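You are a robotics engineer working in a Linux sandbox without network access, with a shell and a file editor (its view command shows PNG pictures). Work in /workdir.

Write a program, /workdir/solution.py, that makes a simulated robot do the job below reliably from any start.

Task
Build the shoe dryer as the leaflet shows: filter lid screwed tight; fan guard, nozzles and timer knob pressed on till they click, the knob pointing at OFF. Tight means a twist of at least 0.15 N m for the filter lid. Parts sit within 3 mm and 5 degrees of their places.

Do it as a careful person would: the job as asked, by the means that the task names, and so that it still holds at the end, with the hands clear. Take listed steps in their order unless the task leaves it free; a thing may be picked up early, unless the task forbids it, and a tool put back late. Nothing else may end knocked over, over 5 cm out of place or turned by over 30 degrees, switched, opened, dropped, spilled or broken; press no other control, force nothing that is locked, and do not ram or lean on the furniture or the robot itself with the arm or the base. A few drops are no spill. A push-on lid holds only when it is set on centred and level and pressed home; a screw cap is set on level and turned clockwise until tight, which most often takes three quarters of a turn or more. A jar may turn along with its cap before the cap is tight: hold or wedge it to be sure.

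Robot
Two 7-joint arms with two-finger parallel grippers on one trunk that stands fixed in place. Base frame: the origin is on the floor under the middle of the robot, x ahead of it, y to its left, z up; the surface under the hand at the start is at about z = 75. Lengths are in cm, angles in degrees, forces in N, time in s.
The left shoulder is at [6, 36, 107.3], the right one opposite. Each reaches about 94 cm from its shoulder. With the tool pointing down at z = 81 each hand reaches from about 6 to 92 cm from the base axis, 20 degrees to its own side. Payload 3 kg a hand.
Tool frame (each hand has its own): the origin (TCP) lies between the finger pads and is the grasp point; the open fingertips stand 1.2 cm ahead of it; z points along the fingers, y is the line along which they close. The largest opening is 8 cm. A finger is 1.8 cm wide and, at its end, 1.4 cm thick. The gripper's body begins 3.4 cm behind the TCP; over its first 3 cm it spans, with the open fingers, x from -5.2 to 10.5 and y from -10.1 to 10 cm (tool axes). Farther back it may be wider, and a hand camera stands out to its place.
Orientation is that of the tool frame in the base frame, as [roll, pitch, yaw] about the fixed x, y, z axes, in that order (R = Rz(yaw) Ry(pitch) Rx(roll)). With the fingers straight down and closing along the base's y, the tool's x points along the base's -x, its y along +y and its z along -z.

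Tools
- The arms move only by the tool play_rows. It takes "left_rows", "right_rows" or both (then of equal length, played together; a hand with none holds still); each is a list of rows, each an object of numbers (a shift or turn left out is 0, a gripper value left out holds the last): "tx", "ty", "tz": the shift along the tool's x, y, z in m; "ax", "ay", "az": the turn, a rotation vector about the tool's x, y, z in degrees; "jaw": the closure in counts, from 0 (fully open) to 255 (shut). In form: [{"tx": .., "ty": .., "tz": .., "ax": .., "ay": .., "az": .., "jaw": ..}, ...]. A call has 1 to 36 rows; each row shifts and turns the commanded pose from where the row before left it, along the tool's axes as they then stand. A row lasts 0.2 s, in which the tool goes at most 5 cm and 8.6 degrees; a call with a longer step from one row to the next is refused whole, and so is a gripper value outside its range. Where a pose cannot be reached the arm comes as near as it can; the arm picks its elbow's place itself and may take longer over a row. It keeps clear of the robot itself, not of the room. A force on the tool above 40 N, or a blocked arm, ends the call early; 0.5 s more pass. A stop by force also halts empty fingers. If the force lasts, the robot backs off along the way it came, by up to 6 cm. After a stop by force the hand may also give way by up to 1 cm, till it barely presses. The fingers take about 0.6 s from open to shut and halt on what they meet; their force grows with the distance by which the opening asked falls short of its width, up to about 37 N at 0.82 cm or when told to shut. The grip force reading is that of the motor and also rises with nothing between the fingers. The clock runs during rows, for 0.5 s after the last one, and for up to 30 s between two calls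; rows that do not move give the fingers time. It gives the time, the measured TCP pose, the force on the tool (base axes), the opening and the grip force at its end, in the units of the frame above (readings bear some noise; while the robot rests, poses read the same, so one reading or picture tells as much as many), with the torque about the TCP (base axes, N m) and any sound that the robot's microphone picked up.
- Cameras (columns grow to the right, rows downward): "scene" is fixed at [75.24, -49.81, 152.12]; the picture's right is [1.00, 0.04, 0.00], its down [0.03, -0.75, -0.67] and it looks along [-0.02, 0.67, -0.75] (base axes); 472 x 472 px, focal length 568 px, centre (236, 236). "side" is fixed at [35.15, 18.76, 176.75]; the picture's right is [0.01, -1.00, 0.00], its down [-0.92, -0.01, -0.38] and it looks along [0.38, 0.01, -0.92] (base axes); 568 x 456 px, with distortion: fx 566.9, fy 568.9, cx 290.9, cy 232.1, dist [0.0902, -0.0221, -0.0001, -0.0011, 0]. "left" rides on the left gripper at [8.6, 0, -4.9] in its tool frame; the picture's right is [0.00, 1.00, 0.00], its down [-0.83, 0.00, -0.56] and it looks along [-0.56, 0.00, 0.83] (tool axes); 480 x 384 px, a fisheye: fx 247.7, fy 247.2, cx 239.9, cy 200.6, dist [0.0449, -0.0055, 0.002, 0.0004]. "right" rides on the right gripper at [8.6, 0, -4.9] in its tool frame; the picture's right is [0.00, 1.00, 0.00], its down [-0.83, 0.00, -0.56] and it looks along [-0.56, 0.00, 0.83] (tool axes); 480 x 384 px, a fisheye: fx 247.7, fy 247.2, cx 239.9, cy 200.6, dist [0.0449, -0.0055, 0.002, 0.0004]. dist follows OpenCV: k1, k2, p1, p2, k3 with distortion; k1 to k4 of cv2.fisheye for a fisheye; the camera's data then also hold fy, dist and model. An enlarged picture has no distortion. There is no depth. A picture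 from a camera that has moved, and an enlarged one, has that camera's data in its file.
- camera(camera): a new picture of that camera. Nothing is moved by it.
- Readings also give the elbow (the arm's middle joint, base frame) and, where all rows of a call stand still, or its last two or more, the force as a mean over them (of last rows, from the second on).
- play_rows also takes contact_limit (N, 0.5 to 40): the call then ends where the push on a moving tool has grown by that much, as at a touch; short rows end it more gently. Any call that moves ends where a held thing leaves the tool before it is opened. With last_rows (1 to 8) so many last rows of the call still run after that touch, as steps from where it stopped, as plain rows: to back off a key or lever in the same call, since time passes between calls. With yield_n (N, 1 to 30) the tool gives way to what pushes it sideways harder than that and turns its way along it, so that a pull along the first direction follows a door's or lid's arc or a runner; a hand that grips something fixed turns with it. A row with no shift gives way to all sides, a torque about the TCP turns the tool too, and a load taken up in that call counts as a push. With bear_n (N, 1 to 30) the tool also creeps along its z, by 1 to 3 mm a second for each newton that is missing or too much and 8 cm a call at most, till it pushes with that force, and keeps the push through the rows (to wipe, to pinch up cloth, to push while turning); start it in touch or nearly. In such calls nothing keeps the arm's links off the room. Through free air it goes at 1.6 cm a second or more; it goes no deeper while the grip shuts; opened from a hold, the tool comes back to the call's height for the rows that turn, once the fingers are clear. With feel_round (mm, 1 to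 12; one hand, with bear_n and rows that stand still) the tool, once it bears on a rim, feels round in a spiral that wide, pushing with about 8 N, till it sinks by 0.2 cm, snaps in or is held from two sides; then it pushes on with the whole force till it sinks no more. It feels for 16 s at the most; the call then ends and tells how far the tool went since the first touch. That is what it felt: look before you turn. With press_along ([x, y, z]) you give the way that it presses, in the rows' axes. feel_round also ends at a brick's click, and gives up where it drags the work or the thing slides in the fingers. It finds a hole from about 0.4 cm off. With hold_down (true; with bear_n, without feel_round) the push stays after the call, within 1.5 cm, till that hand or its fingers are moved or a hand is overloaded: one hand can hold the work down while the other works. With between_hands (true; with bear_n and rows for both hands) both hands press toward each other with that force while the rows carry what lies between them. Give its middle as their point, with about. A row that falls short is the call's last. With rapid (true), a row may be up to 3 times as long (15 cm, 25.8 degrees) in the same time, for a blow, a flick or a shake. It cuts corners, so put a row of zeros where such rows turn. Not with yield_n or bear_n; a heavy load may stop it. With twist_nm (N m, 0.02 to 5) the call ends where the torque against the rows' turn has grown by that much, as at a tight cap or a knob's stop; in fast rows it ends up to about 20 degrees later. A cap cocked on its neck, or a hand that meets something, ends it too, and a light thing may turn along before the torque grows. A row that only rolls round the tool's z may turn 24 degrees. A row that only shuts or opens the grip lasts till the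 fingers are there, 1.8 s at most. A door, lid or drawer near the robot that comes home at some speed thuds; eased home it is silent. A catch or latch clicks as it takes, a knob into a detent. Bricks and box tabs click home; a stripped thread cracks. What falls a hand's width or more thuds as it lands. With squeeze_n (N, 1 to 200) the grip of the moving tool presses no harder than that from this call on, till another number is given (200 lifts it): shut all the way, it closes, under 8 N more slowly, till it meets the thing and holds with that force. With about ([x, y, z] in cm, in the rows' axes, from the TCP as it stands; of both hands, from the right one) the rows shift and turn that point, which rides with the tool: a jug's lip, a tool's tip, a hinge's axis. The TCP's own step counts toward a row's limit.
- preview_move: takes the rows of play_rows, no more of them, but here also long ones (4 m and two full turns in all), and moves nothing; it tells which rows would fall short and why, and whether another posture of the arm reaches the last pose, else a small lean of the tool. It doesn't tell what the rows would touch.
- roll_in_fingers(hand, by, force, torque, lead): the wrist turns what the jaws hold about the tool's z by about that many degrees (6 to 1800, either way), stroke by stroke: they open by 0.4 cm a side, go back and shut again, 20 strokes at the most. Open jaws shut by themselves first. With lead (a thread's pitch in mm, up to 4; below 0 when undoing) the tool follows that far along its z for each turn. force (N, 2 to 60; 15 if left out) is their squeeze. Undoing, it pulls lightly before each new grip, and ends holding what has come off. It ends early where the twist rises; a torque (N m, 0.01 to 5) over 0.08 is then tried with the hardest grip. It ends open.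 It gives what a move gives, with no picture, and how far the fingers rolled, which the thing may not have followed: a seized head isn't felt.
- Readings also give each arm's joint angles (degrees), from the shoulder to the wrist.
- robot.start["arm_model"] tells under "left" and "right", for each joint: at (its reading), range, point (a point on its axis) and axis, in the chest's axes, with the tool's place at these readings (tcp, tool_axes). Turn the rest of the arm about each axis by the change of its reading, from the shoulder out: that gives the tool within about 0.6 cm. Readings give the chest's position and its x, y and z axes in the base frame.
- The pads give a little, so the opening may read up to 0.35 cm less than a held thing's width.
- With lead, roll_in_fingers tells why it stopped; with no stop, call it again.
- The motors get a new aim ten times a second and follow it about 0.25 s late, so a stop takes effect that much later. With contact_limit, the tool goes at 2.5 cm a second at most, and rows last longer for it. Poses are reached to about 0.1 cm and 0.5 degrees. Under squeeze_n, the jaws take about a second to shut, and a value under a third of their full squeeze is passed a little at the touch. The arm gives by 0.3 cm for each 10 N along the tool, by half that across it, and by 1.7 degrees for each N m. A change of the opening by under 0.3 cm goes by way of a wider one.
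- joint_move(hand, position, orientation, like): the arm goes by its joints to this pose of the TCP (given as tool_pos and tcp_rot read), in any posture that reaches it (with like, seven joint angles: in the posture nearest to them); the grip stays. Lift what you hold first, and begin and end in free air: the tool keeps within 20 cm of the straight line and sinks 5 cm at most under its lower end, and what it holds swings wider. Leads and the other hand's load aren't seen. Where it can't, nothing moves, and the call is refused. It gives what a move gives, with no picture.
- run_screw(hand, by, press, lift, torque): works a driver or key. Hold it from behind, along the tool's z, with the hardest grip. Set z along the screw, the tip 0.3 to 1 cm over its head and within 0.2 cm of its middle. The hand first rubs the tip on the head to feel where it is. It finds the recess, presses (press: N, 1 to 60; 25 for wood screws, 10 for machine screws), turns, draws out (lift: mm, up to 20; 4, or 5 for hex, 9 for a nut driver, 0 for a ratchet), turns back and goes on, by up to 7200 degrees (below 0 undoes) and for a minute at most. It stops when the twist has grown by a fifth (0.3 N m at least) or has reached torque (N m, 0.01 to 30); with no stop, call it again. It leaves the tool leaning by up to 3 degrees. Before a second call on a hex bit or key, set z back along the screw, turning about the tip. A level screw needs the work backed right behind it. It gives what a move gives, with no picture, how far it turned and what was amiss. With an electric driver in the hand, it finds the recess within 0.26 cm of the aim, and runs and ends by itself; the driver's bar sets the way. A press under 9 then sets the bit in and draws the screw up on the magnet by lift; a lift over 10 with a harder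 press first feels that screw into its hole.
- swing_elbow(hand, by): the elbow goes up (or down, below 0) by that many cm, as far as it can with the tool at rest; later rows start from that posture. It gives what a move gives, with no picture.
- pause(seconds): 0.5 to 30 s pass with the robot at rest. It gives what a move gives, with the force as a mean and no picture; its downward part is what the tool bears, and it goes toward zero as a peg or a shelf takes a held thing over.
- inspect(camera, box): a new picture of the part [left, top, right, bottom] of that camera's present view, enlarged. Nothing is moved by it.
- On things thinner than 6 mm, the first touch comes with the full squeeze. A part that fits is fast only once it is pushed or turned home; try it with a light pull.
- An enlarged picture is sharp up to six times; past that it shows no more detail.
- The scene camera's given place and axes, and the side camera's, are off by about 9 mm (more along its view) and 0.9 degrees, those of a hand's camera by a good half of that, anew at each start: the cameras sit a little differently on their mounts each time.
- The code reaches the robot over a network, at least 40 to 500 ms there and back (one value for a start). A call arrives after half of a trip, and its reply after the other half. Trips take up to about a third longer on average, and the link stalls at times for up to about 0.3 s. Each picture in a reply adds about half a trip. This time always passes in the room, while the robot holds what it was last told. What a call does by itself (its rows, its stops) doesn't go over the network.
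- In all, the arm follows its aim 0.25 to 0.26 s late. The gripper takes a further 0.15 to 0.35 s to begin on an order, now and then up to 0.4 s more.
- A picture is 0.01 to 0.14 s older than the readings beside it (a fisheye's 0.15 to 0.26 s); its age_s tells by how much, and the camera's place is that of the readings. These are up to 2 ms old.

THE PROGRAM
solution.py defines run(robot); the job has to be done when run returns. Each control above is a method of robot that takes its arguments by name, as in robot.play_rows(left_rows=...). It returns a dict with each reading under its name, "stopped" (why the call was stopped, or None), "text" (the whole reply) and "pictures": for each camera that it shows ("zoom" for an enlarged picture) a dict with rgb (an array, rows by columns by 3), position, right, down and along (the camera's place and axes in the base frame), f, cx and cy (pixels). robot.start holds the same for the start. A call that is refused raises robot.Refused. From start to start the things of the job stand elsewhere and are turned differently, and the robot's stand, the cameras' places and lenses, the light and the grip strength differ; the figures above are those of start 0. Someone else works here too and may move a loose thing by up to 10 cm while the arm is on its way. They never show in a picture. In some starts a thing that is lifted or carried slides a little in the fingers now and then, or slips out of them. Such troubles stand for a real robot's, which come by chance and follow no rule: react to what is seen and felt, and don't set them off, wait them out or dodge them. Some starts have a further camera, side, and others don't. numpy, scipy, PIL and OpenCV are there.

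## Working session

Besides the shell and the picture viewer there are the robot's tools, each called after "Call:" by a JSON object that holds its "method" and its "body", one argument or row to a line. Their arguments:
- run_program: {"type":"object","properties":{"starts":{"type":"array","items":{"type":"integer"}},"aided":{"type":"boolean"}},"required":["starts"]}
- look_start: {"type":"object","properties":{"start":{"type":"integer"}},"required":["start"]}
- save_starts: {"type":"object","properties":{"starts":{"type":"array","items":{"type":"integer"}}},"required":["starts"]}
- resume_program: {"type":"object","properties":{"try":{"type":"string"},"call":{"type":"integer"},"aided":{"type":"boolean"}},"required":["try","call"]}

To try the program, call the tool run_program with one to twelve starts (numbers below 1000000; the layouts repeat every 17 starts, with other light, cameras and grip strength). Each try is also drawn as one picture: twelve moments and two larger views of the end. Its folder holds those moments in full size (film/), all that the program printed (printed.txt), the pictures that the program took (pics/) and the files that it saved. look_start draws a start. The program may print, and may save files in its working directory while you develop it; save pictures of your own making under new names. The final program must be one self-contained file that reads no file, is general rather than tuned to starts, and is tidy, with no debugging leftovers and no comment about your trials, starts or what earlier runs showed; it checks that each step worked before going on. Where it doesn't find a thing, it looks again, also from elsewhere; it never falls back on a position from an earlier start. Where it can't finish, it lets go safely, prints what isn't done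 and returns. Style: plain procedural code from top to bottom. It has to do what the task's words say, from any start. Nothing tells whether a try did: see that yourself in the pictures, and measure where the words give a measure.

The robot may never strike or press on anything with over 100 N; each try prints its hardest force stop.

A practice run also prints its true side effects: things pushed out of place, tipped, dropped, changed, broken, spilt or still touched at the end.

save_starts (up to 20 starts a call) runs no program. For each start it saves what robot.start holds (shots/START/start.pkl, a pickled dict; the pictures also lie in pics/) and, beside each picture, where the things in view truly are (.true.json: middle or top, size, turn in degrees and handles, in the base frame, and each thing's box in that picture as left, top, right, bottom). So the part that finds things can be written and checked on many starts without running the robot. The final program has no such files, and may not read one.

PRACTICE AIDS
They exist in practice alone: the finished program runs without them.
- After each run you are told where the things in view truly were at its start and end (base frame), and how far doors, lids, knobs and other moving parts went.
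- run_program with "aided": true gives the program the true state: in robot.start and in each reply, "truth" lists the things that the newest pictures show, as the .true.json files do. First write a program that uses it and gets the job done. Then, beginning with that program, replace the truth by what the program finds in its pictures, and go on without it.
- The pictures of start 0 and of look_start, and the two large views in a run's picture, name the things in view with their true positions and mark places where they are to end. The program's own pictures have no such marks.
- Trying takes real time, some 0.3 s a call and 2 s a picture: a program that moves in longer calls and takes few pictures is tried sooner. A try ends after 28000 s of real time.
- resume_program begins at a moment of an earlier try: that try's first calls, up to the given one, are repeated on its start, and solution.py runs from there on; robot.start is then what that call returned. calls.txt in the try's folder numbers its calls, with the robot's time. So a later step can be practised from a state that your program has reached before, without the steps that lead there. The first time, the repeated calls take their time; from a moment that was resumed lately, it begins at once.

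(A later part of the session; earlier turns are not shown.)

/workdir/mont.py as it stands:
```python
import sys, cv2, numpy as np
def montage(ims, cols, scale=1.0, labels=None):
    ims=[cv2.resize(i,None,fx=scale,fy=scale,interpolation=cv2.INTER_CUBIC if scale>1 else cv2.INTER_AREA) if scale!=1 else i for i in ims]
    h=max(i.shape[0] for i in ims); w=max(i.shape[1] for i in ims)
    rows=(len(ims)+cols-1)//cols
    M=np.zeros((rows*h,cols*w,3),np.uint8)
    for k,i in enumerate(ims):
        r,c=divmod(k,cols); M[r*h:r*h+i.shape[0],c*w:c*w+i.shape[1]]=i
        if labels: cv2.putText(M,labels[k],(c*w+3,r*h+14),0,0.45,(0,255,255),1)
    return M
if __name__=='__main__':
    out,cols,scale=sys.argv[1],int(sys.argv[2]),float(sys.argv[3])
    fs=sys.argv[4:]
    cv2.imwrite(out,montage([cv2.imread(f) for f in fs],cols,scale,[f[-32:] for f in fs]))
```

```bash
cd /workdir && cat src/d_move.py src/e_find.py
```

```text
# ---------------------------------------------------------------- moving

PARKED = {"left": np.array([50.0, 45.0, 107.0]), "right": np.array([48.0, -36.0, 108.0])}


def act(control, **arguments):
    try:
        S.reply = getattr(S.robot, control)(**arguments)
    except S.robot.Refused as refusal:
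        raise Mishap(f"{control} was refused: {refusal}")
    S.clicked |= any(line.startswith("heard") and ("snap" in line or "click" in line) for line in S.reply["text"].split("\n"))
    return S.reply["stopped"]


def play(hand, rows, **options):
    return act("play_rows", **{hand + "_rows": rows}, **options)


def tool(hand):
    return np.array(S.reply[hand + "_tool_pos"]), Rotation.from_euler("xyz", S.reply[hand + "_tcp_rot"], degrees=True).as_matrix()


def opening_of(hand):
    return S.reply[hand + "_opening"]


def jaw(opening):
    return float(np.clip(255 * (1 - opening / 8), 0, 255))


def leg(start, end, step, long_way=False):
    """Tool poses from one to another, between which place, lean and spin change evenly."""
    (lean, spin), (last_lean, last_spin) = lean_and_spin(start[1]), lean_and_spin(end[1])
    sweep = (last_spin - spin + 180) % 360 - 180
    sweep -= 360 * np.sign(sweep) * long_way
    count = max(np.linalg.norm(end[0] - start[0]) / step, (abs(sweep) + np.linalg.norm(last_lean - lean)) / 8)
    share = np.linspace(0, 1, int(count) + 2)
    return start[0] + np.outer(share, end[0] - start[0]), tool_axes(lean + np.outer(share, last_lean - lean), spin + share * sweep)


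def move(hand, position, axes, step=4.0, long_way=False, opening=None, **options):
    """Goes in a straight line. Tells why it stopped short, if it did."""
    positions, frames = leg(tool(hand), (position, axes), step, long_way)
    shifts = np.einsum("nij,ni->nj", frames[:-1], np.diff(positions, axis=0)) / 100
    turns = Rotation.from_matrix(frames[:-1].transpose(0, 2, 1) @ frames[1:]).as_rotvec(degrees=True)
    rows = [dict(zip(("tx", "ty", "tz", "ax", "ay", "az"), map(float, row))) for row in np.c_[shifts, turns]]
    if opening is not None:
        rows[0]["jaw"] = jaw(opening)
    for first in range(0, len(rows), 36):
        if play(hand, rows[first:first + 36], **options):
            return S.reply["stopped"]


def go(hand, position, axes, **options):
    """A move that must get there, with what the hand holds."""
    stopped = move(hand, position, axes, **options)
    if S.held and opening_of(hand) < S.held.width - 0.6:
        raise Mishap(f"the {S.held.part.kind} slipped out")
    if stopped or np.linalg.norm(tool(hand)[0] - position) > 2.5:
        raise Mishap(f"the {hand} arm did not get there: {stopped}")


def settle(hand, position, axes, point, tolerance):
    """Corrects the pose till a point in the tool frame is where it should be."""
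    for gain in (1.0, 0.7, 0.6, 0.5, 0.5):
        now, frame = tool(hand)
        error = position + axes @ point - now - frame @ point
        if np.linalg.norm(error * [1, 1, 0.3]) < tolerance and Rotation.from_matrix(axes.T @ frame).magnitude() < 0.015:
            return
        frame_goal = turn(gain * Rotation.from_matrix(axes @ frame.T).as_rotvec(degrees=True)) @ frame
        go(hand, now + frame @ point + gain * error - frame_goal @ point, frame_goal)


def bulk(hand, opening):
    """Points on the hand and its load, and the obstacles to them."""
    points = hand_points(max(opening, opening_of(hand)))
    if S.held is None:
        return points, obstacles(S.parts)
    return np.vstack([points, load_points(S.held.part.kind, S.held)]), obstacles(others(S.held.part))


def travel(hand, position, axes, opening=None):
    """Goes up, across and down by the shortest way that is clear and within reach."""
    if S.working not in (hand, None):
        park(S.working)
    S.working = hand
    start, end = tool(hand), (position, axes)
    points, blocks = bulk(hand, opening or 0)
    room = pose_costs(hand, np.array([start[0], position]), np.array([start[1], axes]), points, blocks)[1]
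    needed = np.where(room < -5, 2.0, room).clip(None, 2.0).min(0) - 0.2
    routes = []
    for rise in (0, 3, 6, 10, 14, 18, 22, 27):
        for pull in (0, 5, 12, 24):
            corners = [(np.r_[p[:2] + pull * unit([45, 15] - p[:2]), max(start[0][2], position[2]) + rise], frame)
                       for p, frame in (start, end)]
            for long_way in (False, True):
                stages = [(start, corners[0], False), (*corners, long_way), (corners[1], end, False)]
                stages = [stage for stage in stages if stage[0] is corners[0] or np.linalg.norm(stage[0][0] - stage[1][0]) > 0.5]
                routes.append((stages, [np.concatenate(poses) for poses in zip(*[leg(a, b, 2.0, way) for a, b, way in stages])]))
    best, fewest = None, 3
    for stages, poses in sorted(routes, key=lambda route: len(route[1][0])):
        faults = (pose_costs(hand, *poses, points, blocks)[1] < needed).any(1).sum()
        if faults < fewest:
            best, fewest = stages, faults
        if faults == 0:
            break
    if best is None:
        raise Mishap(f"no clear way for the {hand} arm")
    for _, corner, long_way in best:
        go(hand, *corner, long_way=long_way, opening=opening)


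def park(hand):
    travel(hand, PARKED[hand], TOOL_DOWN)
    S.working = None


def bear(hand, force, rows=4, **options):
    """Pushes straight down with this force."""
    return play(hand, [{}] * rows, bear_n=force, press_along=[float(v) for v in -tool(hand)[1][2]], **options)


# ---------------------------------------------------------------- finding things

OVERVIEW = ("left", np.array([66.0, 22.0, 108.0]), TOOL_DOWN)
LEFT_VIEW = ("left", np.array([68.0, 48.0, 102.0]), TOOL_DOWN)
RIGHT_VIEW = ("right", np.array([68.0, -8.0, 102.0]), tilted(10, 0))


def look(hand):
    act("pause", seconds=0.5)
    return develop(S.robot.camera(camera=hand)["pictures"][hand], hand, tool(hand), opening_of(hand))


def look_closely(pic, point, radius):
    """An enlarged picture round a point, from where `pic` was taken."""
    middle = project(pic, point)
    half = pic.focal[0] * radius / np.linalg.norm(point - pic.position) * np.array([1.25, 1.0])
    raw = S.robot.inspect(camera=pic.hand, box=[float(v) for v in np.r_[middle - half, middle + half]])["pictures"]["zoom"]
    return develop(raw, pic.hand, pic.tool, opening_of(pic.hand))


def view_of(hand, target, spin, roll, tilt, distance):
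    axes = tilted(spin, tilt) @ turn([roll, 0, 0])
    return hand, target - axes @ (distance * np.array([-0.37, 0, 0.93]) + [8.6, 0, -4.9]), axes


def look_from(hand, position, axes):
    """A picture from this pose, or from as much higher as the hand needs to be clear."""
    positions = position + np.outer(np.arange(0, 16, 2), UP)
    room = pose_costs(hand, positions, np.array([axes] * len(positions)), *bulk(hand, 8.0))[1].min(1)
    travel(hand, positions[room.clip(None, 2.5).argmax()], axes, None if S.held else 8.0)
    return look(hand)


def base_views(hand):
    if hand == "left":
        return [view_of(hand, on_deck((0, 0)), *angles) for angles in ((-10, -22, 0, 24), (10, 22, 0, 24))]
    return [view_of(hand, on_deck((-2, -6)), *angles) for angles in ((0, -26, 0, 28), (40, 20, 22, 29))]


def get_bearings():
    """Finds the base, the wall, the leaflet and the parts, and measures the cameras' mounts on the base."""
    for shift in ((0, 0, 0), (-6, -10, 4), (-6, 12, 4), (8, 0, 0)):
        pics = [look_from(OVERVIEW[0], OVERVIEW[1] + shift, OVERVIEW[2])]
        base, match = match_base(pics[0])
        if match > 0.5:
            break
    else:
        raise Mishap("the base is not in sight")
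    S.base, S.leaflet = base, match_leaflet(pics)[0]
    balance(pics[0])
    pics += [look_from(*view) for view in base_views("left") + [LEFT_VIEW, RIGHT_VIEW] + base_views("right")]
    if fit_base(pics[:3] + pics[5:], (1.2, 0.8, 0.45, 0.3, 0.2, 0.12, 0.1), True) < 0.6:
        raise Mishap("the base's marks do not fit the pictures")
    S.leaflet = match_leaflet(pics[:5])[0]
    wall, match = match_wall(pics[3:4])
    S.wall = wall[1] if match > 0.6 else S.wall
    S.fixtures = []
    find_parts(pics)
    tubes = [part.foot for part in S.parts if part.kind == "tube" and part.level == TRAY]
    for foot in tubes:
        mate = min(tubes, key=lambda other: abs(np.linalg.norm(other - foot) - 6.2)) - foot
        if 5 < np.linalg.norm(mate) < 7.5:
            S.fixtures.append(block(foot + mate / 2, TRAY + 2.8, 0, (5.5, 2.3), np.degrees(np.arctan2(mate[1], mate[0]))))
        else:
            S.fixtures.append(block(foot, TRAY + 2.8, 3.0))


def level_under(pics, kind, foot):
    """The height of what a part stands on: the deck, a wooden tray or the table."""
    if (abs((foot - on_deck((0, 0))) @ turn(S.base[2] * UP))[:2] < BASE_HALF).all():
        return DECK
    ring = np.r_[foot[:2], TRAY] + turn(np.outer(np.arange(0, 360, 10), UP))[:, 0] * (width_of(kind) / 2 + 0.5)
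    red, _, blue = np.log(np.concatenate([colours(pic, ring) for pic in pics]) + 0.04).T
    return TRAY if (red - blue > 0.35).sum() > 0.4 * (abs(red - blue) < 0.25).sum() else TABLE


def locate(part, pics):
    """Fits the pose of a part that stands on something. Gives the share of its outline that was seen."""
    part.level = level_under(pics, part.kind, part.foot)
    lean = np.eye(3)[:2] * (1.0 if part.kind == "tube" else 0.05)
    part.foot, part.axis, share = fit(pics, part.kind, np.r_[part.foot[:2], part.level], part.axis, np.diag([0.4, 0.4, 0.01]), lean)
    return share


def find_arrow(pic, foot, axis):
    """The way in which the white triangle on the knob points, and how well it matches."""
    ticks = np.arange(-1.8, 1.81, 0.04)
    u, v = np.meshgrid(ticks, ticks, indexing="ij")
    first = unit(np.cross([0, 1, 0], axis))
    frame = np.array([first, np.cross(axis, first)])
    light = colours(pic, foot + height_of("knob") * axis + np.dstack([u, v]) @ frame).min(-1)
    on_top = (np.hypot(u, v) < 1.4) & np.isfinite(light)
    if on_top.sum() < 2000:
        return first, 0.0
    light = np.where(on_top, light, np.median(light[on_top])).astype(np.float32)
    angles, scores = np.radians(np.arange(0, 360, 1.0)), []
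    for c, s in zip(np.cos(angles), np.sin(angles)):
        along, across = (c * u + s * v)[6:-6, 6:-6], (c * v - s * u)[6:-6, 6:-6]
        triangle = ramp(np.minimum(along + 0.1, 0.93 * (0.565 * (1.3 - along) / 1.4 - abs(across))), -0.04, 0.04)
        scores.append(cv2.matchTemplate(light, triangle.astype(np.float32), cv2.TM_CCOEFF_NORMED).max())
    best = angles[np.argmax(scores)]
    return np.array([np.cos(best), np.sin(best)]) @ frame, max(scores)


def find_parts(pics):
    """Replaces what is known of the loose parts by what these pictures show."""
    S.parts = [part for part in S.parts if part.place is not None]
    wanted = {kind: sum(step[0] == kind for step in STEPS) - sum(part.kind == kind for part in S.parts) for kind in JOINS}
    feet = np.stack(np.meshgrid(np.arange(38, 98, 0.4), np.arange(-21, S.wall - 1, 0.4), [TRAY - 0.2]), -1).reshape(-1, 3)
    feet = feet[gaps(feet[:, None], np.zeros(1), obstacles([])[2:3])[:, 0] > 1]
    feet[(abs((feet - on_deck((0, 0))) @ turn(S.base[2] * UP))[:, :2] < BASE_HALF).all(1), 2] = DECK
    found = []
    for kind in [kind for kind in JOINS if wanted[kind]]:
        for _, foot, axis in search(pics, kind, feet, np.tile(UP, (len(feet), 1)), wanted[kind] + 4):
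            part = Record(kind=kind, foot=foot, axis=axis, arrow=np.array([1.0, 0, 0]), place=None)
            near = sorted(pics, key=lambda pic: np.linalg.norm(pic.position - foot))[:4]
            share = locate(part, near)
            found.append((rate(near, kind, part.foot[None], part.axis[None])[0] + 0.3 * share, part))
    for rating, part in sorted(found, key=lambda entry: -entry[0]):
        clash = any(np.linalg.norm((part.foot - other.foot)[:2]) < (width_of(part.kind) + width_of(other.kind)) / 2 - 0.5
                    for other in S.parts)
        if rating > 0.6 and wanted[part.kind] and not clash:
            wanted[part.kind] -= 1
            S.parts.append(part)
            if part.kind == "knob":
                part.arrow = max((find_arrow(pic, part.foot, UP) for pic in pics), key=lambda arrow: arrow[1])[0]


def survey():
    views = [OVERVIEW, LEFT_VIEW, RIGHT_VIEW]
    find_parts([look_from(*view) for view in (views if S.working != "right" else views[::-1])])
```

```bash
cd /workdir && cat src/f_job.py; cat lg.py; cat tmp/ld.py tmp/dbg.py
```

```text
# ---------------------------------------------------------------- the job

def take(pick):
    hand, part = pick.hand, pick.part
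    travel(hand, pick.position + HOVER * UP, pick.axes, pick.opening)
    pic, grip = look(hand), JOINS[part.kind].grips[0]
    expected = part.foot + grip * part.axis
    if locate(part, [pic]) < 0.45:
        raise Mishap(f"the {part.kind} is no longer where it was")
    if part.kind == "knob":
        part.arrow = find_arrow(look_closely(pic, part.foot + height_of("knob") * UP, 2.2), part.foot, UP)[0]
    position = pick.position + part.foot + grip * part.axis - expected
    go(hand, position + 4 * UP, pick.axes, step=2.0)
    settle(hand, position + 4 * UP, pick.axes, PAD, 0.12)
    stopped = move(hand, position, pick.axes, step=0.5, contact_limit=5)
    if tool(hand)[0][2] > position[2] + 0.5:
        raise Mishap(f"the hand met something on its way down to the {part.kind}")
    if not stopped:
        settle(hand, position, pick.axes, PAD, 0.15)
    play(hand, [{"jaw": 255}], squeeze_n=30)
    if abs(opening_of(hand) - width_of(part.kind) + 0.1) > 0.4:
        play(hand, [{"jaw": jaw(pick.opening)}])
        raise Mishap(f"the fingers did not close on the {part.kind}")
    S.held = hold_of(part, *tool(hand))
    S.held.part, S.held.width = part, opening_of(hand)
    go(hand, tool(hand)[0] + HOVER * UP, pick.axes, step=1.0)


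def held_pose(hand):
    position, axes = tool(hand)
    return position + axes @ S.held.foot, axes @ S.held.axis


def check_hold(pic):
    """Measures how the part lies in the fingers."""
    kind, (position, axes) = S.held.part.kind, pic.tool
    foot, axis, share = fit([pic], kind, *held_pose(pic.hand), (axes * [0.1, 0.02, 0.1]).T,
                            np.array([axes[:, 1] * 0.5, axes[:, 0] * 0.05]), JOINS[kind].grips[0], 0.4)
    if kind == "tube" and share > 0.5:
        S.held.foot, S.held.axis = (foot - position) @ axes, axis @ axes
    return share


def let_go(hand, rise):
    part = S.held.part
    part.foot, part.axis = held_pose(hand)
    part.arrow = tool(hand)[1] @ S.held.arrow
    S.held = None
    play(hand, [{"jaw": jaw(open_width(part.kind))}])
    position, axes = tool(hand)
    go(hand, position + rise * UP, axes, step=1.5)


def screw_tight(hand):
    for _ in range(3):
        stopped = act("roll_in_fingers", hand=hand, by=1800, force=20, torque=0.25, lead=1.25)
        if stopped and "twist" in stopped:
            return
    raise Mishap("the lid did not get tight")


def set_down(hand, goal):
    part = S.held.part
    join, fitting = JOINS[part.kind], goal.place is not None
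    option = place_option(hand, part, S.held, goal)
    travel(hand, option.position + goal.rise * UP, option.axes)
    check_hold(look(hand))
    option = place_option(hand, part, S.held, goal, option.axes)
    above = option.position + (goal.entry + 0.6) * UP
    go(hand, above, option.axes, step=1.5)
    settle(hand, above, option.axes, S.held.foot, 0.06 if fitting else 0.3)
    S.clicked = False
    stopped = move(hand, option.position - (0.1 if fitting else 0.6) * UP, option.axes, step=0.3, contact_limit=4 if fitting else 2.5)
    if fitting and (stopped or part.kind != "collar"):
        for force in (min(join.push, 8), join.push, join.push):
            bear(hand, force, yield_n=3)
            if held_pose(hand)[0][2] < goal.foot[2] + 0.25 and (S.clicked or not join.clicks):
                break
    short = held_pose(hand)[0][2] - goal.foot[2]
    if fitting and part.kind == "lid":
        screw_tight(hand)
    let_go(hand, HOVER)
    part.level, part.place = goal.foot[2], goal.place
    if fitting:
        pic = look(hand)
        lean = np.eye(3)[:2] * (1.0 if part.kind == "tube" else 0.1)
        foot = on_deck(goal.place, join.seat) if part.kind != "nozzle" else goal.foot
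        part.foot, part.axis, share = fit([pic], part.kind, foot, UP, np.diag([0.05, 0.05, 0.02 if part.kind == "tube" else 0.3]), lean)
        if part.kind == "knob":
            part.arrow = find_arrow(look_closely(pic, part.foot + height_of("knob") * UP, 2.2), part.foot, UP)[0]
    else:
        part.foot[2] = TABLE


def recover():
    """Gets the hand clear after a mishap and looks for the parts again."""
    hand = S.working
    if hand:
        S.held = None
        play(hand, [{"jaw": 0}])
        position, axes = tool(hand)
        move(hand, position + HOVER * UP, axes, step=1.5)
    survey()


def install(kind, place):
    for _ in range(8):
        try:
            goal, parts = goal_for(kind, place), [part for part in S.parts if part.kind == kind and part.place is None]
            if not parts:
                raise Mishap(f"no {kind} is in sight")
            plan = plan_transfer(parts, goal)
            take(plan.pick)
            set_down(plan.pick.hand, plan.goal)
            if plan.goal is goal:
                return
        except Mishap as mishap:
            print(f"Trying again, as {mishap}.")
            recover()
    raise Mishap(f"the {kind} could not be fitted")


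def run(robot):
    S.robot, S.reply, S.held, S.working, S.clicked = robot, robot.start, None, "right", False
    S.shoulder = {hand: np.add(robot.start["arm_model"][hand]["point"][0], robot.start["chest position"]) for hand in SIDES}
    S.mount = {hand: np.zeros(6) for hand in SIDES}
    S.white = {hand: np.float32(170) for hand in SIDES}
    S.base, S.leaflet, S.wall, S.parts = None, np.array([88.0, 22.0, 0.0]), 63.0, []
    S.fixtures = [block((70, 20), TRAY + height_of("tube"), 0, (99, 99))]
    try:
        get_bearings()
        for kind, place in STEPS:
            install(kind, place)
        park(S.working)
    except Mishap as mishap:
        print(f"Not done: {mishap}.")
import sys,re
f,a,b=sys.argv[1],float(sys.argv[2]),float(sys.argv[3]); skip=sys.argv[4].split(',') if len(sys.argv)>4 else []
for l in open(f'/workdir/runs/{f}/log.txt'):
    try: t=float(l.split()[0])
    except: print(l.rstrip()); continue
    if not a<=t<=b or any(s in l for s in skip): continue
    l=re.sub(r'stopped in row (\d+) \(\w+ hand\): ',r'STOP\1 ',l); l=re.sub(r'the force on the tool changed.*?(\[|$)',r'touch \1',l); l=re.sub('; the commanded.*','',l)
    l=re.sub(r'\s+',' ',l).replace('[ ','[').replace(' ]',']').replace("'",'').replace('contact_limit','cl').replace('est-true','e')
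    print(l[:230])
import sys,time,pickle; sys.path.insert(0,'/workdir')
from sol_lib import *
import sol_lib
np.set_printoptions(precision=2, suppress=True, linewidth=170)
NM={'fan wheel':'wheel','fan guard':'guard','air filter':'filter','air tube':'tube','drip collar':'collar','nozzle':'nozzle'}
def shots(run): return {d['n']:d for d in map(pickle.loads,pickle.load(open(f'/workdir/runs/{run}/data.pkl','rb')))}
def use(d):
    vars(S).update(pickle.loads(pickle.dumps(d['S'])))
def pic_of(d,state=True):
    if state: use(d)
    raw=dict(d['raw']); raw['rgb']=cv2.imdecode(raw['rgb'],1)
    return develop(raw,d['hand'],d['tool'],d['opening'])
def true_near(d,kind,p):
    c=[t for t in d['truth'] if NM.get(t['name'])==kind]
    return min(c,key=lambda t:np.linalg.norm(np.array(t['centre'])-p))
import sys; sys.path.insert(0,'/workdir')
import sol_lib as L
from sol_lib import *
from mont import montage
def crop(pic,kind,foot,axis,reach=0.15,size=240,half=None,label='',edges=True):
    mid=foot+SHAPES[kind][-1,1]/2*axis; c=project(pic,mid); d=np.linalg.norm(mid-camera_frame(pic)[0])
    if half is None:
        pts=project(pic,outline(SHAPES[kind],foot[None],axis[None],camera_frame(pic)[0],0.3)[0]); c=(pts.max(0)+pts.min(0))/2; half=(pts.max(0)-pts.min(0)).max()*0.68+3
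    k=size/2/half; M=np.array([[k,0,size/2-k*(c[0]-.5)-.5],[0,k,size/2-k*(c[1]-.5)-.5]])
    im=pic.layers[...,:3].copy(); im[pic.layers[...,3]<500]+=(0.08,0,0.08)
    im=cv2.warpAffine((np.clip(im,0,1.3)/1.3)**0.8*255,M,(size,size),flags=cv2.INTER_CUBIC).clip(0,255).astype(np.uint8)[...,::-1].copy()
    X,N,s,w=find_edges(pic,kind,foot,axis,reach)
    T=lambda P: ((project(pic,P)-c)*k+size/2).astype(int)
    for q in T(X): cv2.circle(im,tuple(q),1,(0,255,0),-1) if not edges else im.__setitem__((np.clip(q[1],0,size-1),np.clip(q[0],0,size-1)),(0,255,0))
    if edges:
        for q,ww in zip(T(X+s[:,None]*N),w):
            if ww>1: cv2.circle(im,tuple(q),1,(0,0,255) if ww>6 else (255,255,0),-1)
    cv2.putText(im,label,(2,12),0,0.42,(0,255,255),1)
    return im
```

View /workdir/start0/pics/000_side.png

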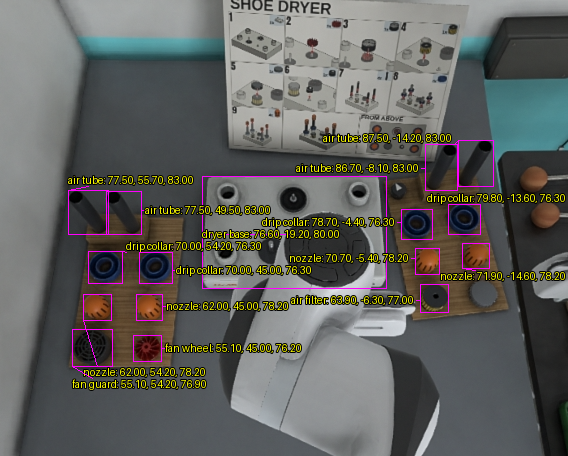

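```bash
cd /workdir && ls . runs runs/009_start5 tmp shots | head -120; ls runs/009_start5/pics | wc -l
```

```text
.:
build.py
dev.py
e1.py
e2.py
e3.py
e4.py
e5.py
e6.py
lg.py
lib0.py
mont.py
pics
runs
shots
sol_lib.py
solution.py
src
start0
tmp
vis0.py

runs:
002_start0
003_start0
004_start0
005_start0
006_start0
007_start0
008_start1
008_start10
008_start11
008_start15
008_start3
008_start4
008_start6
008_start8
009_start0
009_start3
009_start5

runs/009_start5:
calls.txt
data.pkl
film
film.png
log.txt
pics
printed.txt
solution.py

shots:
0
1
10
11
12
13
14
15
16
2
3
4
5
6
7
8
9

tmp:
P.pkl
P3.pkl
P4.pkl
a.png
arm.py
b.png
ba2.py
ba3.py
ba4.py
ba_base.py
dbg.py
lay.py
ld.py
m.png
o1.txt
o2.txt
ov.py
src_old
t1.py
t10.py
t11.py
t12.py
t13.py
t14.py
t15.py
t16.py
t17.py
t2.py
t3.py
t4.py
t5.py
t6.py
t7.py
t8.py
t9.py
top.py
v1.py
184
```

```bash
cd /workdir && grep -n "PLAN\|MISHAP" runs/009_start3/log.txt | cut -c1-170 | head -50; echo; grep -n "PLAN\|MISHAP" runs/009_start0/log.txt | cut -c1-170 | head -40
```

```text
22:  42.7 #31 PLAN wheel left at [59.86 48.41 75.5 ] spin 42 tilt 0 roll 0 open 5.7 cost 0.8/0.8 to (5.2, 0.0) [75.15 21.97 81.3 ]
36:  93.2 #53 PLAN guard left at [60.19 57.58 75.5 ] spin 60 tilt 6 roll 0 open 7.1 cost 1.9/1.9 to (5.2, 0.0) [75.15 21.97 80.6 ]
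51: 130.1 #75 PLAN filter left at [56.53 -4.92 75.5 ] spin -0 tilt 0 roll 0 open 5.6 cost 0.1/0.1 to (-5.0, 4.0) [64.79 25.53 80.9 ]
66: 166.8 #99 PLAN lid left at [ 57.56 -14.05  75.5 ] spin 48 tilt 0 roll 0 open 6.0 cost 0.3/0.3 to (-5.0, 4.0) [64.79 25.53 84.27]
80: 278.3 #121 PLAN knob right at [78.56 -0.26 75.5 ] spin 78 tilt 6 roll -5 open 7.9 cost 2.8/3.2 to (-5.0, -4.5) [65.16 17.04 80.8 ]
96: 326.2 #147 PLAN tube left at [82.28 52.05 75.5 ] spin 30 tilt 6 roll 0 open 3.9 cost 0.1/0.1 to (5.8, -12.2) [76.28  9.81 80.6 ]
112: 372.1 #173 PLAN tube left at [82.63 58.44 75.5 ] spin 66 tilt 12 roll 0 open 3.9 cost 0.4/0.4 to (5.8, 12.2) [75.22 34.19 80.6 ]
127: 410.4 #196 PLAN tube right at [ 80.05 -13.02  75.5 ] spin 42 tilt 6 roll 0 open 3.9 cost 0.1/0.1 to (-5.8, -12.2) [64.69  9.31 80.6 ]
143: 453.3 #223 PLAN tube left at [79.37 -6.78 75.5 ] spin -30 tilt 24 roll 0 open 3.9 cost 0.6/0.9 to (-5.8, 12.2) [63.63 33.69 80.6 ]
150: 480.9 #235 MISHAP the left arm did not get there: stopped in row 11 (left hand): the arm was blocked (forearm on something outside); the commanded pose is now the me
166: 506.7 #251 MISHAP no tube is in sight
182: 531.3 #267 MISHAP no tube is in sight
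198: 554.1 #283 MISHAP no tube is in sight
214: 578.1 #299 MISHAP no tube is in sight
230: 602.4 #315 MISHAP no tube is in sight
246: 626.7 #331 MISHAP no tube is in sight
262: 649.5 #347 MISHAP no tube is in sight
278: 672.5 #363 MISHAP the tube could not be fitted

22:  48.0 #31 PLAN wheel left at [55.15 44.97 75.5 ] spin -150 tilt 12 roll 0 open 5.7 cost 0.9/0.9 to (5.2, 0.0) [81.84 19.19 81.3 ]
36: 108.2 #55 PLAN guard left at [55.13 54.17 75.5 ] spin -36 tilt -6 roll 0 open 7.1 cost 0.2/0.6 to (5.2, 0.0) [81.84 19.19 80.6 ]
49: 149.4 #79 PLAN filter left at [63.96 -6.3  75.5 ] spin 6 tilt 0 roll 0 open 5.6 cost 0.1/0.1 to (-5.0, 4.0) [71.59 23.08 80.9 ]
62: 186.1 #99 PLAN lid left at [ 65.01 -15.44  75.5 ] spin 48 tilt 0 roll 0 open 6.0 cost 0.9/0.9 to (-5.0, 4.0) [71.59 23.08 84.27]
79: 317.9 #123 PLAN tube right at [86.89 -8.14 75.5 ] spin 168 tilt -30 roll 0 open 3.9 cost 1.3/1.3 to None [ 57. -12.  75.]
80: 317.9 #123 PLAN tube right at [86.89 -8.14 75.5 ] spin 168 tilt -30 roll 0 open 3.9 cost 1.3/1.3 to None [ 57. -12.  75.]
92: 364.6 #144 PLAN tube right at [ 87.61 -14.34  75.5 ] spin 12 tilt 24 roll 0 open 3.9 cost 0.5/0.8 to None [51.  3. 75.]
93: 364.6 #144 PLAN tube right at [ 87.61 -14.34  75.5 ] spin 12 tilt 24 roll 0 open 3.9 cost 0.5/0.8 to None [51.  3. 75.]
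104: 397.5 #161 PLAN knob right at [85.95 -1.52 75.5 ] spin -110 tilt -36 roll 4 open 7.9 cost 6.8/7.0 to None [51. 18. 75.]
116: 439.8 #181 PLAN knob left at [51.11 17.74 75.  ] spin 24 tilt -12 roll 0 open 4.3 cost 0.2/0.5 to (-5.0, -4.5) [71.69 14.58 80.8 ]
132: 484.8 #206 PLAN tube left at [77.33 49.62 75.5 ] spin 30 tilt 12 roll 0 open 3.9 cost 0.1/0.6 to (5.8, -12.2) [82.58  7.   80.6 ]
147: 526.3 #229 PLAN tube left at [ 57.23 -11.97  75.  ] spin -60 tilt 6 roll 0 open 3.9 cost 0.0/0.0 to (5.8, 12.2) [82.3 31.4 80.6]
160: 570.4 #256 PLAN tube left at [51.12  2.93 75.  ] spin -30 tilt 0 roll 0 open 3.9 cost 0.0/0.0 to (-5.8, -12.2) [70.98  6.87 80.6 ]
173: 606.1 #277 PLAN tube left at [77.54 55.77 75.5 ] spin 54 tilt 0 roll 0 open 3.9 cost 0.1/0.1 to (-5.8, 12.2) [70.7  31.27 80.6 ]
187: 643.9 #299 PLAN collar left at [70.12 54.21 75.5 ] spin -24 tilt -18 roll 0 open 6.9 cost 0.5/0.9 to (5.8, -12.2) [82.6   7.05 92.6 ]
199: 685.4 #322 PLAN collar left at [70.06 45.04 75.5 ] spin 138 tilt -18 roll 0 open 6.9 cost 1.6/1.9 to (5.8, 12.2) [82.23 31.39 92.59]
200: 685.4 #322 MISHAP no clear way for the left arm
207: 714.6 #337 PLAN collar left at [70.09 45.   75.5 ] spin 138 tilt -18 roll 0 open 6.9 cost 1.7/1.9 to (5.8, 12.2) [82.23 31.39 92.59]
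209: 720.5 #339 MISHAP no clear way for the left arm
216: 745.5 #355 PLAN collar left at [70.09 45.   75.5 ] spin 138 tilt -18 roll 0 open 6.9 cost 1.7/2.0 to (5.8, 12.2) [82.23 31.39 92.59]
218: 751.3 #357 MISHAP no clear way for the left arm
225: 776.2 #373 PLAN collar left at [70.09 45.01 75.5 ] spin 138 tilt -18 roll 0 open 6.9 cost 1.7/2.0 to (5.8, 12.2) [82.23 31.39 92.59]
227: 782.2 #375 MISHAP no clear way for the left arm
234: 810.0 #391 PLAN collar left at [70.07 45.   75.5 ] spin 138 tilt -18 roll 0 open 6.9 cost 1.7/1.9 to (5.8, 12.2) [82.23 31.39 92.59]
236: 816.0 #393 MISHAP no clear way for the left arm
243: 841.5 #409 PLAN collar left at [70.09 45.01 75.5 ] spin 138 tilt -18 roll 0 open 6.9 cost 1.7/1.9 to (5.8, 12.2) [82.23 31.39 92.59]
245: 847.2 #411 MISHAP no clear way for the left arm
252: 871.5 #427 PLAN collar left at [70.08 45.04 75.5 ] spin 138 tilt -18 roll 0 open 6.9 cost 1.7/1.9 to (5.8, 12.2) [82.23 31.39 92.59]
254: 877.5 #429 MISHAP no clear way for the left arm
261: 905.0 #445 PLAN collar left at [70.08 45.   75.5 ] spin 138 tilt -18 roll 0 open 6.9 cost 1.7/1.9 to (5.8, 12.2) [82.23 31.39 92.59]
263: 911.5 #447 MISHAP no clear way for the left arm
270: 939.6 #463 MISHAP the collar could not be fitted
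```

```bash
cd /workdir && python3 lg.py 009_start3 326 482; echo; python3 lg.py 009_start0 484 644 | head -70
```

```text
 326.2 #146 fit knob [65.17 17.1 80.64] moved [0.01 0.07 -0.16] turned 0.0 share 1.00 
 326.2 #147 arrow -5.5 match 0.97 
 326.2 #147 PLAN tube left at [82.28 52.05 75.5] spin 30 tilt 6 roll 0 open 3.9 cost 0.1/0.1 to (5.8, -12.2) [76.28 9.81 80.6] 
 335.1 #150 travelled right [48. -36. 108.] err [-0.03 0.08 -0.11] 0.2 [31. -26. -29. 141. -13. 63. 11.] 
 340.7 #152 travelled left [82.34 52.16 95.8] err [-0.01 -0.13 -0.03] 0.4 [-32. 52. 34. 65. -31. 65. 31.] 
 342.0 #154 fit tube [82.71 52.27 75.5] moved [0.43 0.22 -0.] turned 2.0 share 0.84 e [0.15 0.08 -0.01] tilt est 1.4 true 0 
 343.9 #156 play l 8 {cl: 5} [82.46 52.07 88.95] [-179.8 6.3 -150.2] F [-0.1 -0.1 0.] open 3.87 
 346.3 #157 play l 1 {squeeze_n: 30} [82.46 52.08 88.97] [-179.8 6.3 -150.2] F [0.2 0.6 0.] open 2.49 
 354.7 #160 travelled left [76.29 9.8 100.03] err [0.14 0.09 0.03] 0.5 [-12. 49. 50. 73. -37. 69. 2.] 
 356.2 #162 fit tube held [76.47 9.89 86.7] moved [-0.01 0.04 0.01] turned 0.4 share 0.88 e [0.16 -0.13 0.] tilt est 0.1 true 1 
 356.2 #162 place [76.22 9.82 94.07] spin -36 cost 0.0 goal [76.28 9.81 80.6] 
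 360.3 #166 play l 11 {cl: 4} [76.21 9.87 96.51] [179.9 5.3 143.9] F [-0.3 0.4 1.] open 2.49 STOP4 touch 
 362.0 #167 play l 4 {bear_n: 8, yield_n: 3} [76.23 9.82 96.5] [179.8 5.2 143.9] F [0. -0.1 8.4] open 2.49 
 363.6 #168 play l 4 {bear_n: 12, yield_n: 3} [76.22 9.83 96.5] [179.8 5.4 143.9] F [-0.3 -0.7 12.3] open 2.49 
 365.3 #169 play l 4 {bear_n: 12, yield_n: 3} [76.22 9.84 96.5] [179.8 5.5 143.9] F [0.3 0. 10.1] open 2.49 
 366.9 #169 let go [76.34 9.85 83.04] clicked False 
 366.9 #170 play l 1 {} [76.23 9.85 96.5] [179.9 5.3 143.9] F [-0.7 0.8 -0.1] open 3.88 
 372.1 #173 fit tube [76.27 9.79 80.6] moved [-0.01 -0.02 0.] turned 0.2 share 0.15 e [-3.72 11.71 11.3] tilt est 0.2 true 90 
 372.1 #173 PLAN tube left at [82.63 58.44 75.5] spin 66 tilt 12 roll 0 open 3.9 cost 0.4/0.4 to (5.8, 12.2) [75.22 34.19 80.6] 
 378.3 #175 travelled left [82.63 58.35 95.79] err [0.02 0.13 -0.07] 0.3 [-27. 52. 22. 60. -30. 64. 63.] 
 379.7 #177 fit tube [82.84 58.94 75.5] moved [0.2 0.5 -0.] turned 2.5 share 0.89 e [0.12 0.32 -0.01] tilt est 2.6 true 0 
 381.5 #179 play l 9 {cl: 5} [82.66 58.27 88.69] [179.8 12.2 -113.9] F [-0.4 -0.2 -1.2] open 3.88 
 384.3 #180 play l 1 {squeeze_n: 30} [82.65 58.28 88.69] [-179.8 11.9 -113.8] F [0.1 0. -0.4] open 2.53 
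 392.9 #183 travelled left [75.14 34.21 99.76] err [-0.14 0.1 0.05] 0.4 [-41. 34. 50. 97. -29. 53. -0.] 
 394.3 #185 fit tube held [74.87 34.34 86.58] moved [-0.17 0.08 -0.03] turned 0.3 share 0.88 e [0.23 -0.06 -0.02] tilt est 0.4 true 3 
 394.3 #185 place [75.24 34.16 93.84] spin -18 cost 0.0 goal [75.22 34.19 80.6] 
 398.2 #189 play l 11 {cl: 4} [75.31 34.14 96.27] [179.8 9.5 161.9] F [0.2 0.4 0.] open 2.53 STOP4 touch 
 400.0 #190 play l 4 {bear_n: 8, yield_n: 3} [75.33 34.16 96.26] [179.9 9.8 161.9] F [0.4 -0.2 7.9] open 2.53 
 401.6 #191 play l 4 {bear_n: 12, yield_n: 3} [75.37 34.13 96.25] [179.9 9.7 161.9] F [0.7 -0.4 11.8] open 2.53 
 403.3 #192 play l 4 {bear_n: 12, yield_n: 3} [75.38 34.13 96.25] [179.9 9.7 161.9] F [-0.2 0.1 12.] open 2.53 
 405.0 #192 let go [75.38 34.18 83.01] clicked False 
 405.0 #193 play l 1 {} [75.38 34.14 96.27] [179.9 9.7 161.9] F [-0.5 0.3 0.4] open 3.93 [heard: thud] 
 410.4 #196 fit tube [75.22 34.16 80.6] moved [-0. -0.02 -0.] turned 0.6 share 0.29 e [-12.57 0.64 11.8] tilt est 0.6 true 90 
 410.4 #196 PLAN tube right at [80.05 -13.02 75.5] spin 42 tilt 6 roll 0 open 3.9 cost 0.1/0.1 to (-5.8, -12.2) [64.69 9.31 80.6] 
 414.7 #198 travelled left [50. 45. 107.] err [0.03 -0.03 0.23] 0.5 [-62. -25. 46. 136. 20. 63. -28.] 
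 419.9 #200 travelled right [80.02 -13.01 95.8] err [0.1 -0.25 -0.1] 0.2 [30. 47. -20. 68. 20. 62. -34.] 
 421.3 #202 fit tube [80.28 -12.67 75.5] moved [0.23 0.35 -0.] turned 1.3 share 0.87 e [0.16 0.23 -0.] tilt est 1.2 true 0 
 424.2 #205 play r 8 {cl: 5} [80.09 -12.95 88.8] [180. 6.2 -138.1] F [-0.5 0.5 0.6] open 3.88 
 426.6 #206 play r 1 {squeeze_n: 30} [80.09 -12.94 88.84] [-179.9 6.2 -138.] F [0. 0. 0.6] open 2.49 
 436.0 #210 travelled right [64.64 9.29 99.89] err [0.04 0.11 0.22] 0.3 [53. 38. -21. 78. 13. 62. 8.] 
 437.4 #212 fit tube held [64.45 9.35 86.7] moved [-0.24 -0.08 -0.03] turned 0.6 share 0.83 e [0.24 0.17 2.7] tilt est 0.8 true 1 
 437.4 #212 place [64.75 9.32 93.98] spin 24 cost 0.0 goal [64.69 9.31 80.6] 
 441.8 #216 play r 12 {cl: 4} [64.74 9.41 96.87] [-179.9 5.5 -156.] F [0.3 0.1 -0.3] open 2.5 STOP3 touch 
 443.2 #217 play r 4 {bear_n: 8, yield_n: 3} [64.84 9.45 96.78] [179.9 5.5 -156.1] F [-0.5 -1.2 6.8] open 2.5 
 444.8 #218 play r 4 {bear_n: 12, yield_n: 3} [64.9 9.46 96.78] [179.9 5.7 -156.1] F [-0.1 -0.8 11.3] open 2.5 
 446.4 #219 play r 4 {bear_n: 12, yield_n: 3} [64.91 9.46 96.78] [179.9 5.8 -156.1] F [0.6 -0.3 10.2] open 2.5 
 448.1 #219 let go [64.87 9.49 83.4] clicked False 
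 448.1 #220 play r 1 {} [64.93 9.44 96.79] [179.9 5.8 -156.1] F [-0.6 0.2 0.] open 3.9 
 453.3 #223 fit tube [64.68 9.34 80.6] moved [-0.01 0.03 0.] turned 1.5 share 0.22 e [-6.49 -1.05 3.7] tilt est 1.5 true 90 
 453.3 #223 PLAN tube left at [79.37 -6.78 75.5] spin -30 tilt 24 roll 0 open 3.9 cost 0.6/0.9 to (-5.8, 12.2) [63.63 33.69 80.6] 
 458.7 #225 travelled right [48. -36. 108.] err [0.04 0.06 -0.05] 0.4 [40. -28. -37. 140. -18. 64. 15.] 
 464.2 #227 travelled left [79.23 -6.73 95.77] err [0.11 0.11 -0.05] 0.6 [6. 61. 43. 61. -48. 48. 19.] 
 465.6 #229 fit tube [79.56 -6.99 75.5] moved [0.19 -0.21 -0.] turned 1.0 share 0.85 e [0.14 -0.12 -0.] tilt est 1.1 true 0 
 467.5 #231 play l 9 {cl: 5} [79.29 -6.69 88.88] [180. 23.9 149.8] F [0.4 0.9 0.5] open 3.93 
 470.2 #232 play l 1 {squeeze_n: 30} [79.29 -6.67 88.89] [-180. 23.9 150.3] F [0.5 -0.8 -0.4] open 2.51 
 477.2 #235 play l 11 {} [48.85 14.9 99.93] [179.9 21.1 100.3] F [0. -0.4 -1.7] open 2.53 STOP11 the arm was blocked (forearm on something outside) 
 480.9 #235 MISHAP the left arm did not get there: STOP11 the arm was blocked (forearm on something outside) 
 480.9 #236 play l 1 {} [48.85 14.91 99.92] [179.9 21.1 100.3] F [-0.1 0. 0.1] open 7.99 [heard: thud] 

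 484.8 #205 fit knob [71.59 14.54 80.45] moved [-0.1 -0.04 -0.35] turned 0.0 share 0.94 
 484.8 #206 arrow 1.4 match 0.97 
 484.8 #206 PLAN tube left at [77.33 49.62 75.5] spin 30 tilt 12 roll 0 open 3.9 cost 0.1/0.6 to (5.8, -12.2) [82.58 7. 80.6] 
 493.1 #208 travelled left [77.43 49.5 95.8] err [0.42 -0.17 0.41] 0.1 [-11. 33. 2. 92. -7. 45. 24.] 
 494.6 #210 fit tube [78.08 49.8 75.5] moved [0.75 0.18 -0.] turned 2.4 share 0.90 e [0.36 0.16 -0.01] tilt est 2.0 true 0 
 497.8 #213 play l 9 {cl: 5} [77.71 49.34 88.66] [179.9 12.2 -150.3] F [-0.1 -0.9 -0.2] open 3.93 
 501.8 #215 play l 1 {squeeze_n: 30} [77.58 49.66 88.78] [-179.7 11.9 -149.7] F [0.1 0.2 -0.1] open 2.52 
 510.6 #218 travelled left [82.54 7.02 99.84] err [0.2 -0.32 0.09] 0.1 [14. 56. 15. 46. -14. 69. 7.] 
 512.0 #220 fit tube held [82.5 6.68 86.58] moved [-0.26 0.01 -0.] turned 0.5 share 0.89 e [0.16 -0.14 -0.02] tilt est 0.5 true 2 
 512.0 #220 place [82.69 7.03 93.89] spin -18 cost 0.8 goal [82.58 7. 80.6] 
 514.1 #222 play l 11 {cl: 4} [82.59 7.1 96.33] [179.8 10.4 161.9] F [-0.4 -0.3 0.1] open 2.52 STOP4 touch 
 515.8 #223 play l 4 {bear_n: 8, yield_n: 3} [82.6 7.07 96.32] [179.8 10.4 161.9] F [-0.8 0.3 8.5] open 2.52 
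 517.5 #224 play l 4 {bear_n: 12, yield_n: 3} [82.63 7.05 96.31] [179.8 10.5 161.9] F [0. -0.1 10.8] open 2.52 
 519.2 #225 play l 4 {bear_n: 12, yield_n: 3} [82.68 7.07 96.32] [179.9 10.5 161.9] F [0.1 -0.3 12.4] open 2.52 
 521.0 #225 let go [82.6 7.05 83.03] clicked False 
 521.0 #226 play l 1 {} [82.67 7.07 96.32] [179.9 10.6 161.9] F [0.2 0.9 0.3] open 3.88 [heard: thud] 
 526.3 #229 fit tube [82.58 6.98 80.6] moved [0. -0.02 -0.] turned 0.3 share 0.23 e [-10.21 1.72 11.8] tilt est 0.3 true 90 
 526.3 #229 PLAN tube left at [57.23 -11.97 75.] spin -60 tilt 6 roll 0 open 3.9 cost 0.0/0.0 to (5.8, 12.2) [82.3 31.4 80.6] 
 531.1 #231 travelled left [57.18 -11.86 95.3] err [-0.03 -0.12 0.44] 0.1 [21. 33. 26. 94. -16. 51. -8.] 
 532.5 #233 fit tube [57.35 -12.35 75.] moved [0.12 -0.38 -0.] turned 1.2 share 0.70 e [0.13 -0.18 -0.] tilt est 1.6 true 0 
 536.8 #237 play l 9 {cl: 5} [57.14 -11.98 88.07] [179.8 6.2 119.9] F [0.5 -0.7 0.] open 3.88 
 539.6 #238 play l 1 {squeeze_n: 30} [57.15 -11.97 88.09] [179.8 6.2 119.9] F [-0.1 -0.5 -0.7] open 2.49 
 550.3 #242 travelled left [82.23 31.41 99.65] err [0.06 -0.17 0.06] 0.3 [-3. 42. 10. 69. -7. 65. 1.] 
 551.7 #244 fit tube held [82.29 31.15 86.49] moved [-0. -0.07 0.] turned 0.5 share 0.89 e [0.3 -0.01 -0.01] tilt est 0.8 true 2 
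 551.7 #244 place [82.11 31.48 93.7] spin -6 cost 0.0 goal [82.3 31.4 80.6] 
 559.9 #251 play l 11 {cl: 4} [82.22 31.52 93.69] [-179.9 5.2 174.1] F [1. -0.7 0.1] open 2.49 
 563.0 #252 play l 4 {bear_n: 8, yield_n: 3} [82.23 31.5 93.67] [180. 5.2 174.1] F [-0.5 -0.1 7.8] open 2.49 
 564.8 #252 let go [82.42 31.41 80.57] clicked False 
 564.8 #253 play l 1 {} [82.24 31.5 93.68] [-180. 5.1 174.1] F [1. 0.6 0.1] open 3.87 
 570.4 #256 fit tube [82.34 31.39 80.59] moved [0.04 -0.01 -0.01] turned 0.4 share 0.82 e [0.08 -0.11 -0.01] tilt est 0.4 true 0 
 570.4 #256 PLAN tube left at [51.12 2.93 75.] spin -30 tilt 0 roll 0 open 3.9 cost 0.0/0.0 to (-5.8, -12.2) [70.98 6.87 80.6] 
 575.8 #258 travelled left [51.09 2.88 95.3] err [-0.25 -0.32 0.] 0.1 [13. 12. 24. 124. -6. 46. 11.] 
 577.2 #260 fit tube [51.45 2.69 75.] moved [0.33 -0.25 -0.] turned 1.2 share 0.83 e [0.1 -0.15 -0.] tilt est 1.2 true 0 
 579.2 #262 play l 8 {cl: 5} [51.14 2.65 88.2] [-180. 0. 150.] F [-0.3 0.7 -0.5] open 3.87 
 584.0 #265 play l 1 {squeeze_n: 30} [51.24 2.85 88.33] [-180. 0. 150.] F [0.1 -0.5 0.3] open 2.52 
 592.0 #268 travelled left [70.99 6.86 99.88] err [-0.04 -0.16 0.21] 0.3 [10. 35. 18. 80. -12. 68. -11.] 
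 593.4 #270 fit tube held [70.81 6.72 86.69] moved [-0.11 -0.02 -0.02] turned 0.6 share 0.89 e [0.09 -0.13 -0.01] tilt est 0.7 true 1 
 593.4 #270 place [70.99 6.96 93.95] spin -42 cost 0.0 goal [70.98 6.87 80.6] 
 595.6 #272 play l 11 {cl: 4} [70.94 6.97 93.93] [-179.9 -0.3 138.2] F [0.7 -1.4 0.2] open 2.52 STOP11 touch 
 599.1 #273 play l 4 {bear_n: 8, yield_n: 3} [70.96 7. 93.92] [-179.8 -0.3 138.2] F [-0.7 -1. 8.3] open 2.52 
 600.8 #273 let go [70.97 6.82 80.57] clicked False 
 600.8 #274 play l 1 {} [70.96 7.02 93.92] [-179.7 -0.2 138.3] F [0.1 -0.7 -0.5] open 3.9 
 606.1 #277 fit tube [71. 6.86 80.59] moved [0.02 -0.01 -0.01] turned 0.3 share 0.85 e [0.06 -0.06 -0.01] tilt est 0.3 true 0 
 606.1 #277 PLAN tube left at [77.54 55.77 75.5] spin 54 tilt 0 roll 0 open 3.9 cost 0.1/0.1 to (-5.8, 12.2) [70.7 31.27 80.6] 
 612.0 #279 travelled left [77.55 55.76 95.8] err [0.17 -0.14 -0.11] 0.5 [-12. 42. -4. 74. 3. 64. 37.] 
 613.4 #281 fit tube [77.91 56.14 75.5] moved [0.37 0.37 -0.] turned 1.7 share 0.86 e [0.29 0.25 -0.] tilt est 1.8 true 0 
 615.4 #283 play l 8 {cl: 5} [77.56 55.7 88.67] [-180. -0.1 -126.1] F [0.7 0.7 -1.1] open 3.9 
 619.1 #285 play l 1 {squeeze_n: 30} [77.7 55.77 88.73] [179.9 -0.1 -125.6] F [0. -0.3 0.1] open 2.52 
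 627.8 #288 travelled left [70.68 31.28 99.79] err [-0.23 0.14 0.19] 0.4 [-8. 22. 13. 99. -6. 61. -16.] 
 629.3 #290 fit tube held [70.34 31.44 86.84] moved [-0.18 0.07 0.04] turned 0.7 share 0.92 e [0.1 -0.09 0.04] tilt est 0.5 true 2 
 629.3 #290 place [70.72 31.27 93.79] spin -24 cost 0.0 goal [70.7 31.27 80.6] 
 632.8 #293 play l 11 {cl: 4} [70.85 31.23 95.96] [-179.8 -1.2 155.9] F [-0.2 -1.1 0.7] open 2.52 STOP5 touch 
 634.9 #294 play l 4 {bear_n: 8, yield_n: 3} [70.81 31.31 95.01] [-179.7 -1.1 155.9] F [0.1 -2.5 0.9] open 2.52 
 636.7 #295 play l 4 {bear_n: 12, yield_n: 3} [70.87 31.3 93.82] [-179.8 -1.3 155.9] F [-2.8 -1.9 13.9] open 2.52 
 638.4 #295 let go [70.81 31.27 80.63] clicked False 
 638.4 #296 play l 1 {} [70.86 31.33 93.71] [-179.7 -1.2 155.9] F [0.2 -0.3 -0.2] open 3.92 
 643.9 #299 fit tube [70.72 31.24 80.59] moved [0.02 -0.03 -0.01] turned 0.4 share 0.88 e [0.07 -0.05 -0.01] tilt est 0.4 true 0 
 643.9 #299 PLAN collar left at [70.12 54.21 75.5] spin -24 tilt -18 roll 0 open 6.9 cost 0.5/0.9 to (5.8, -12.2) [82.6 7.05 92.6] 
```

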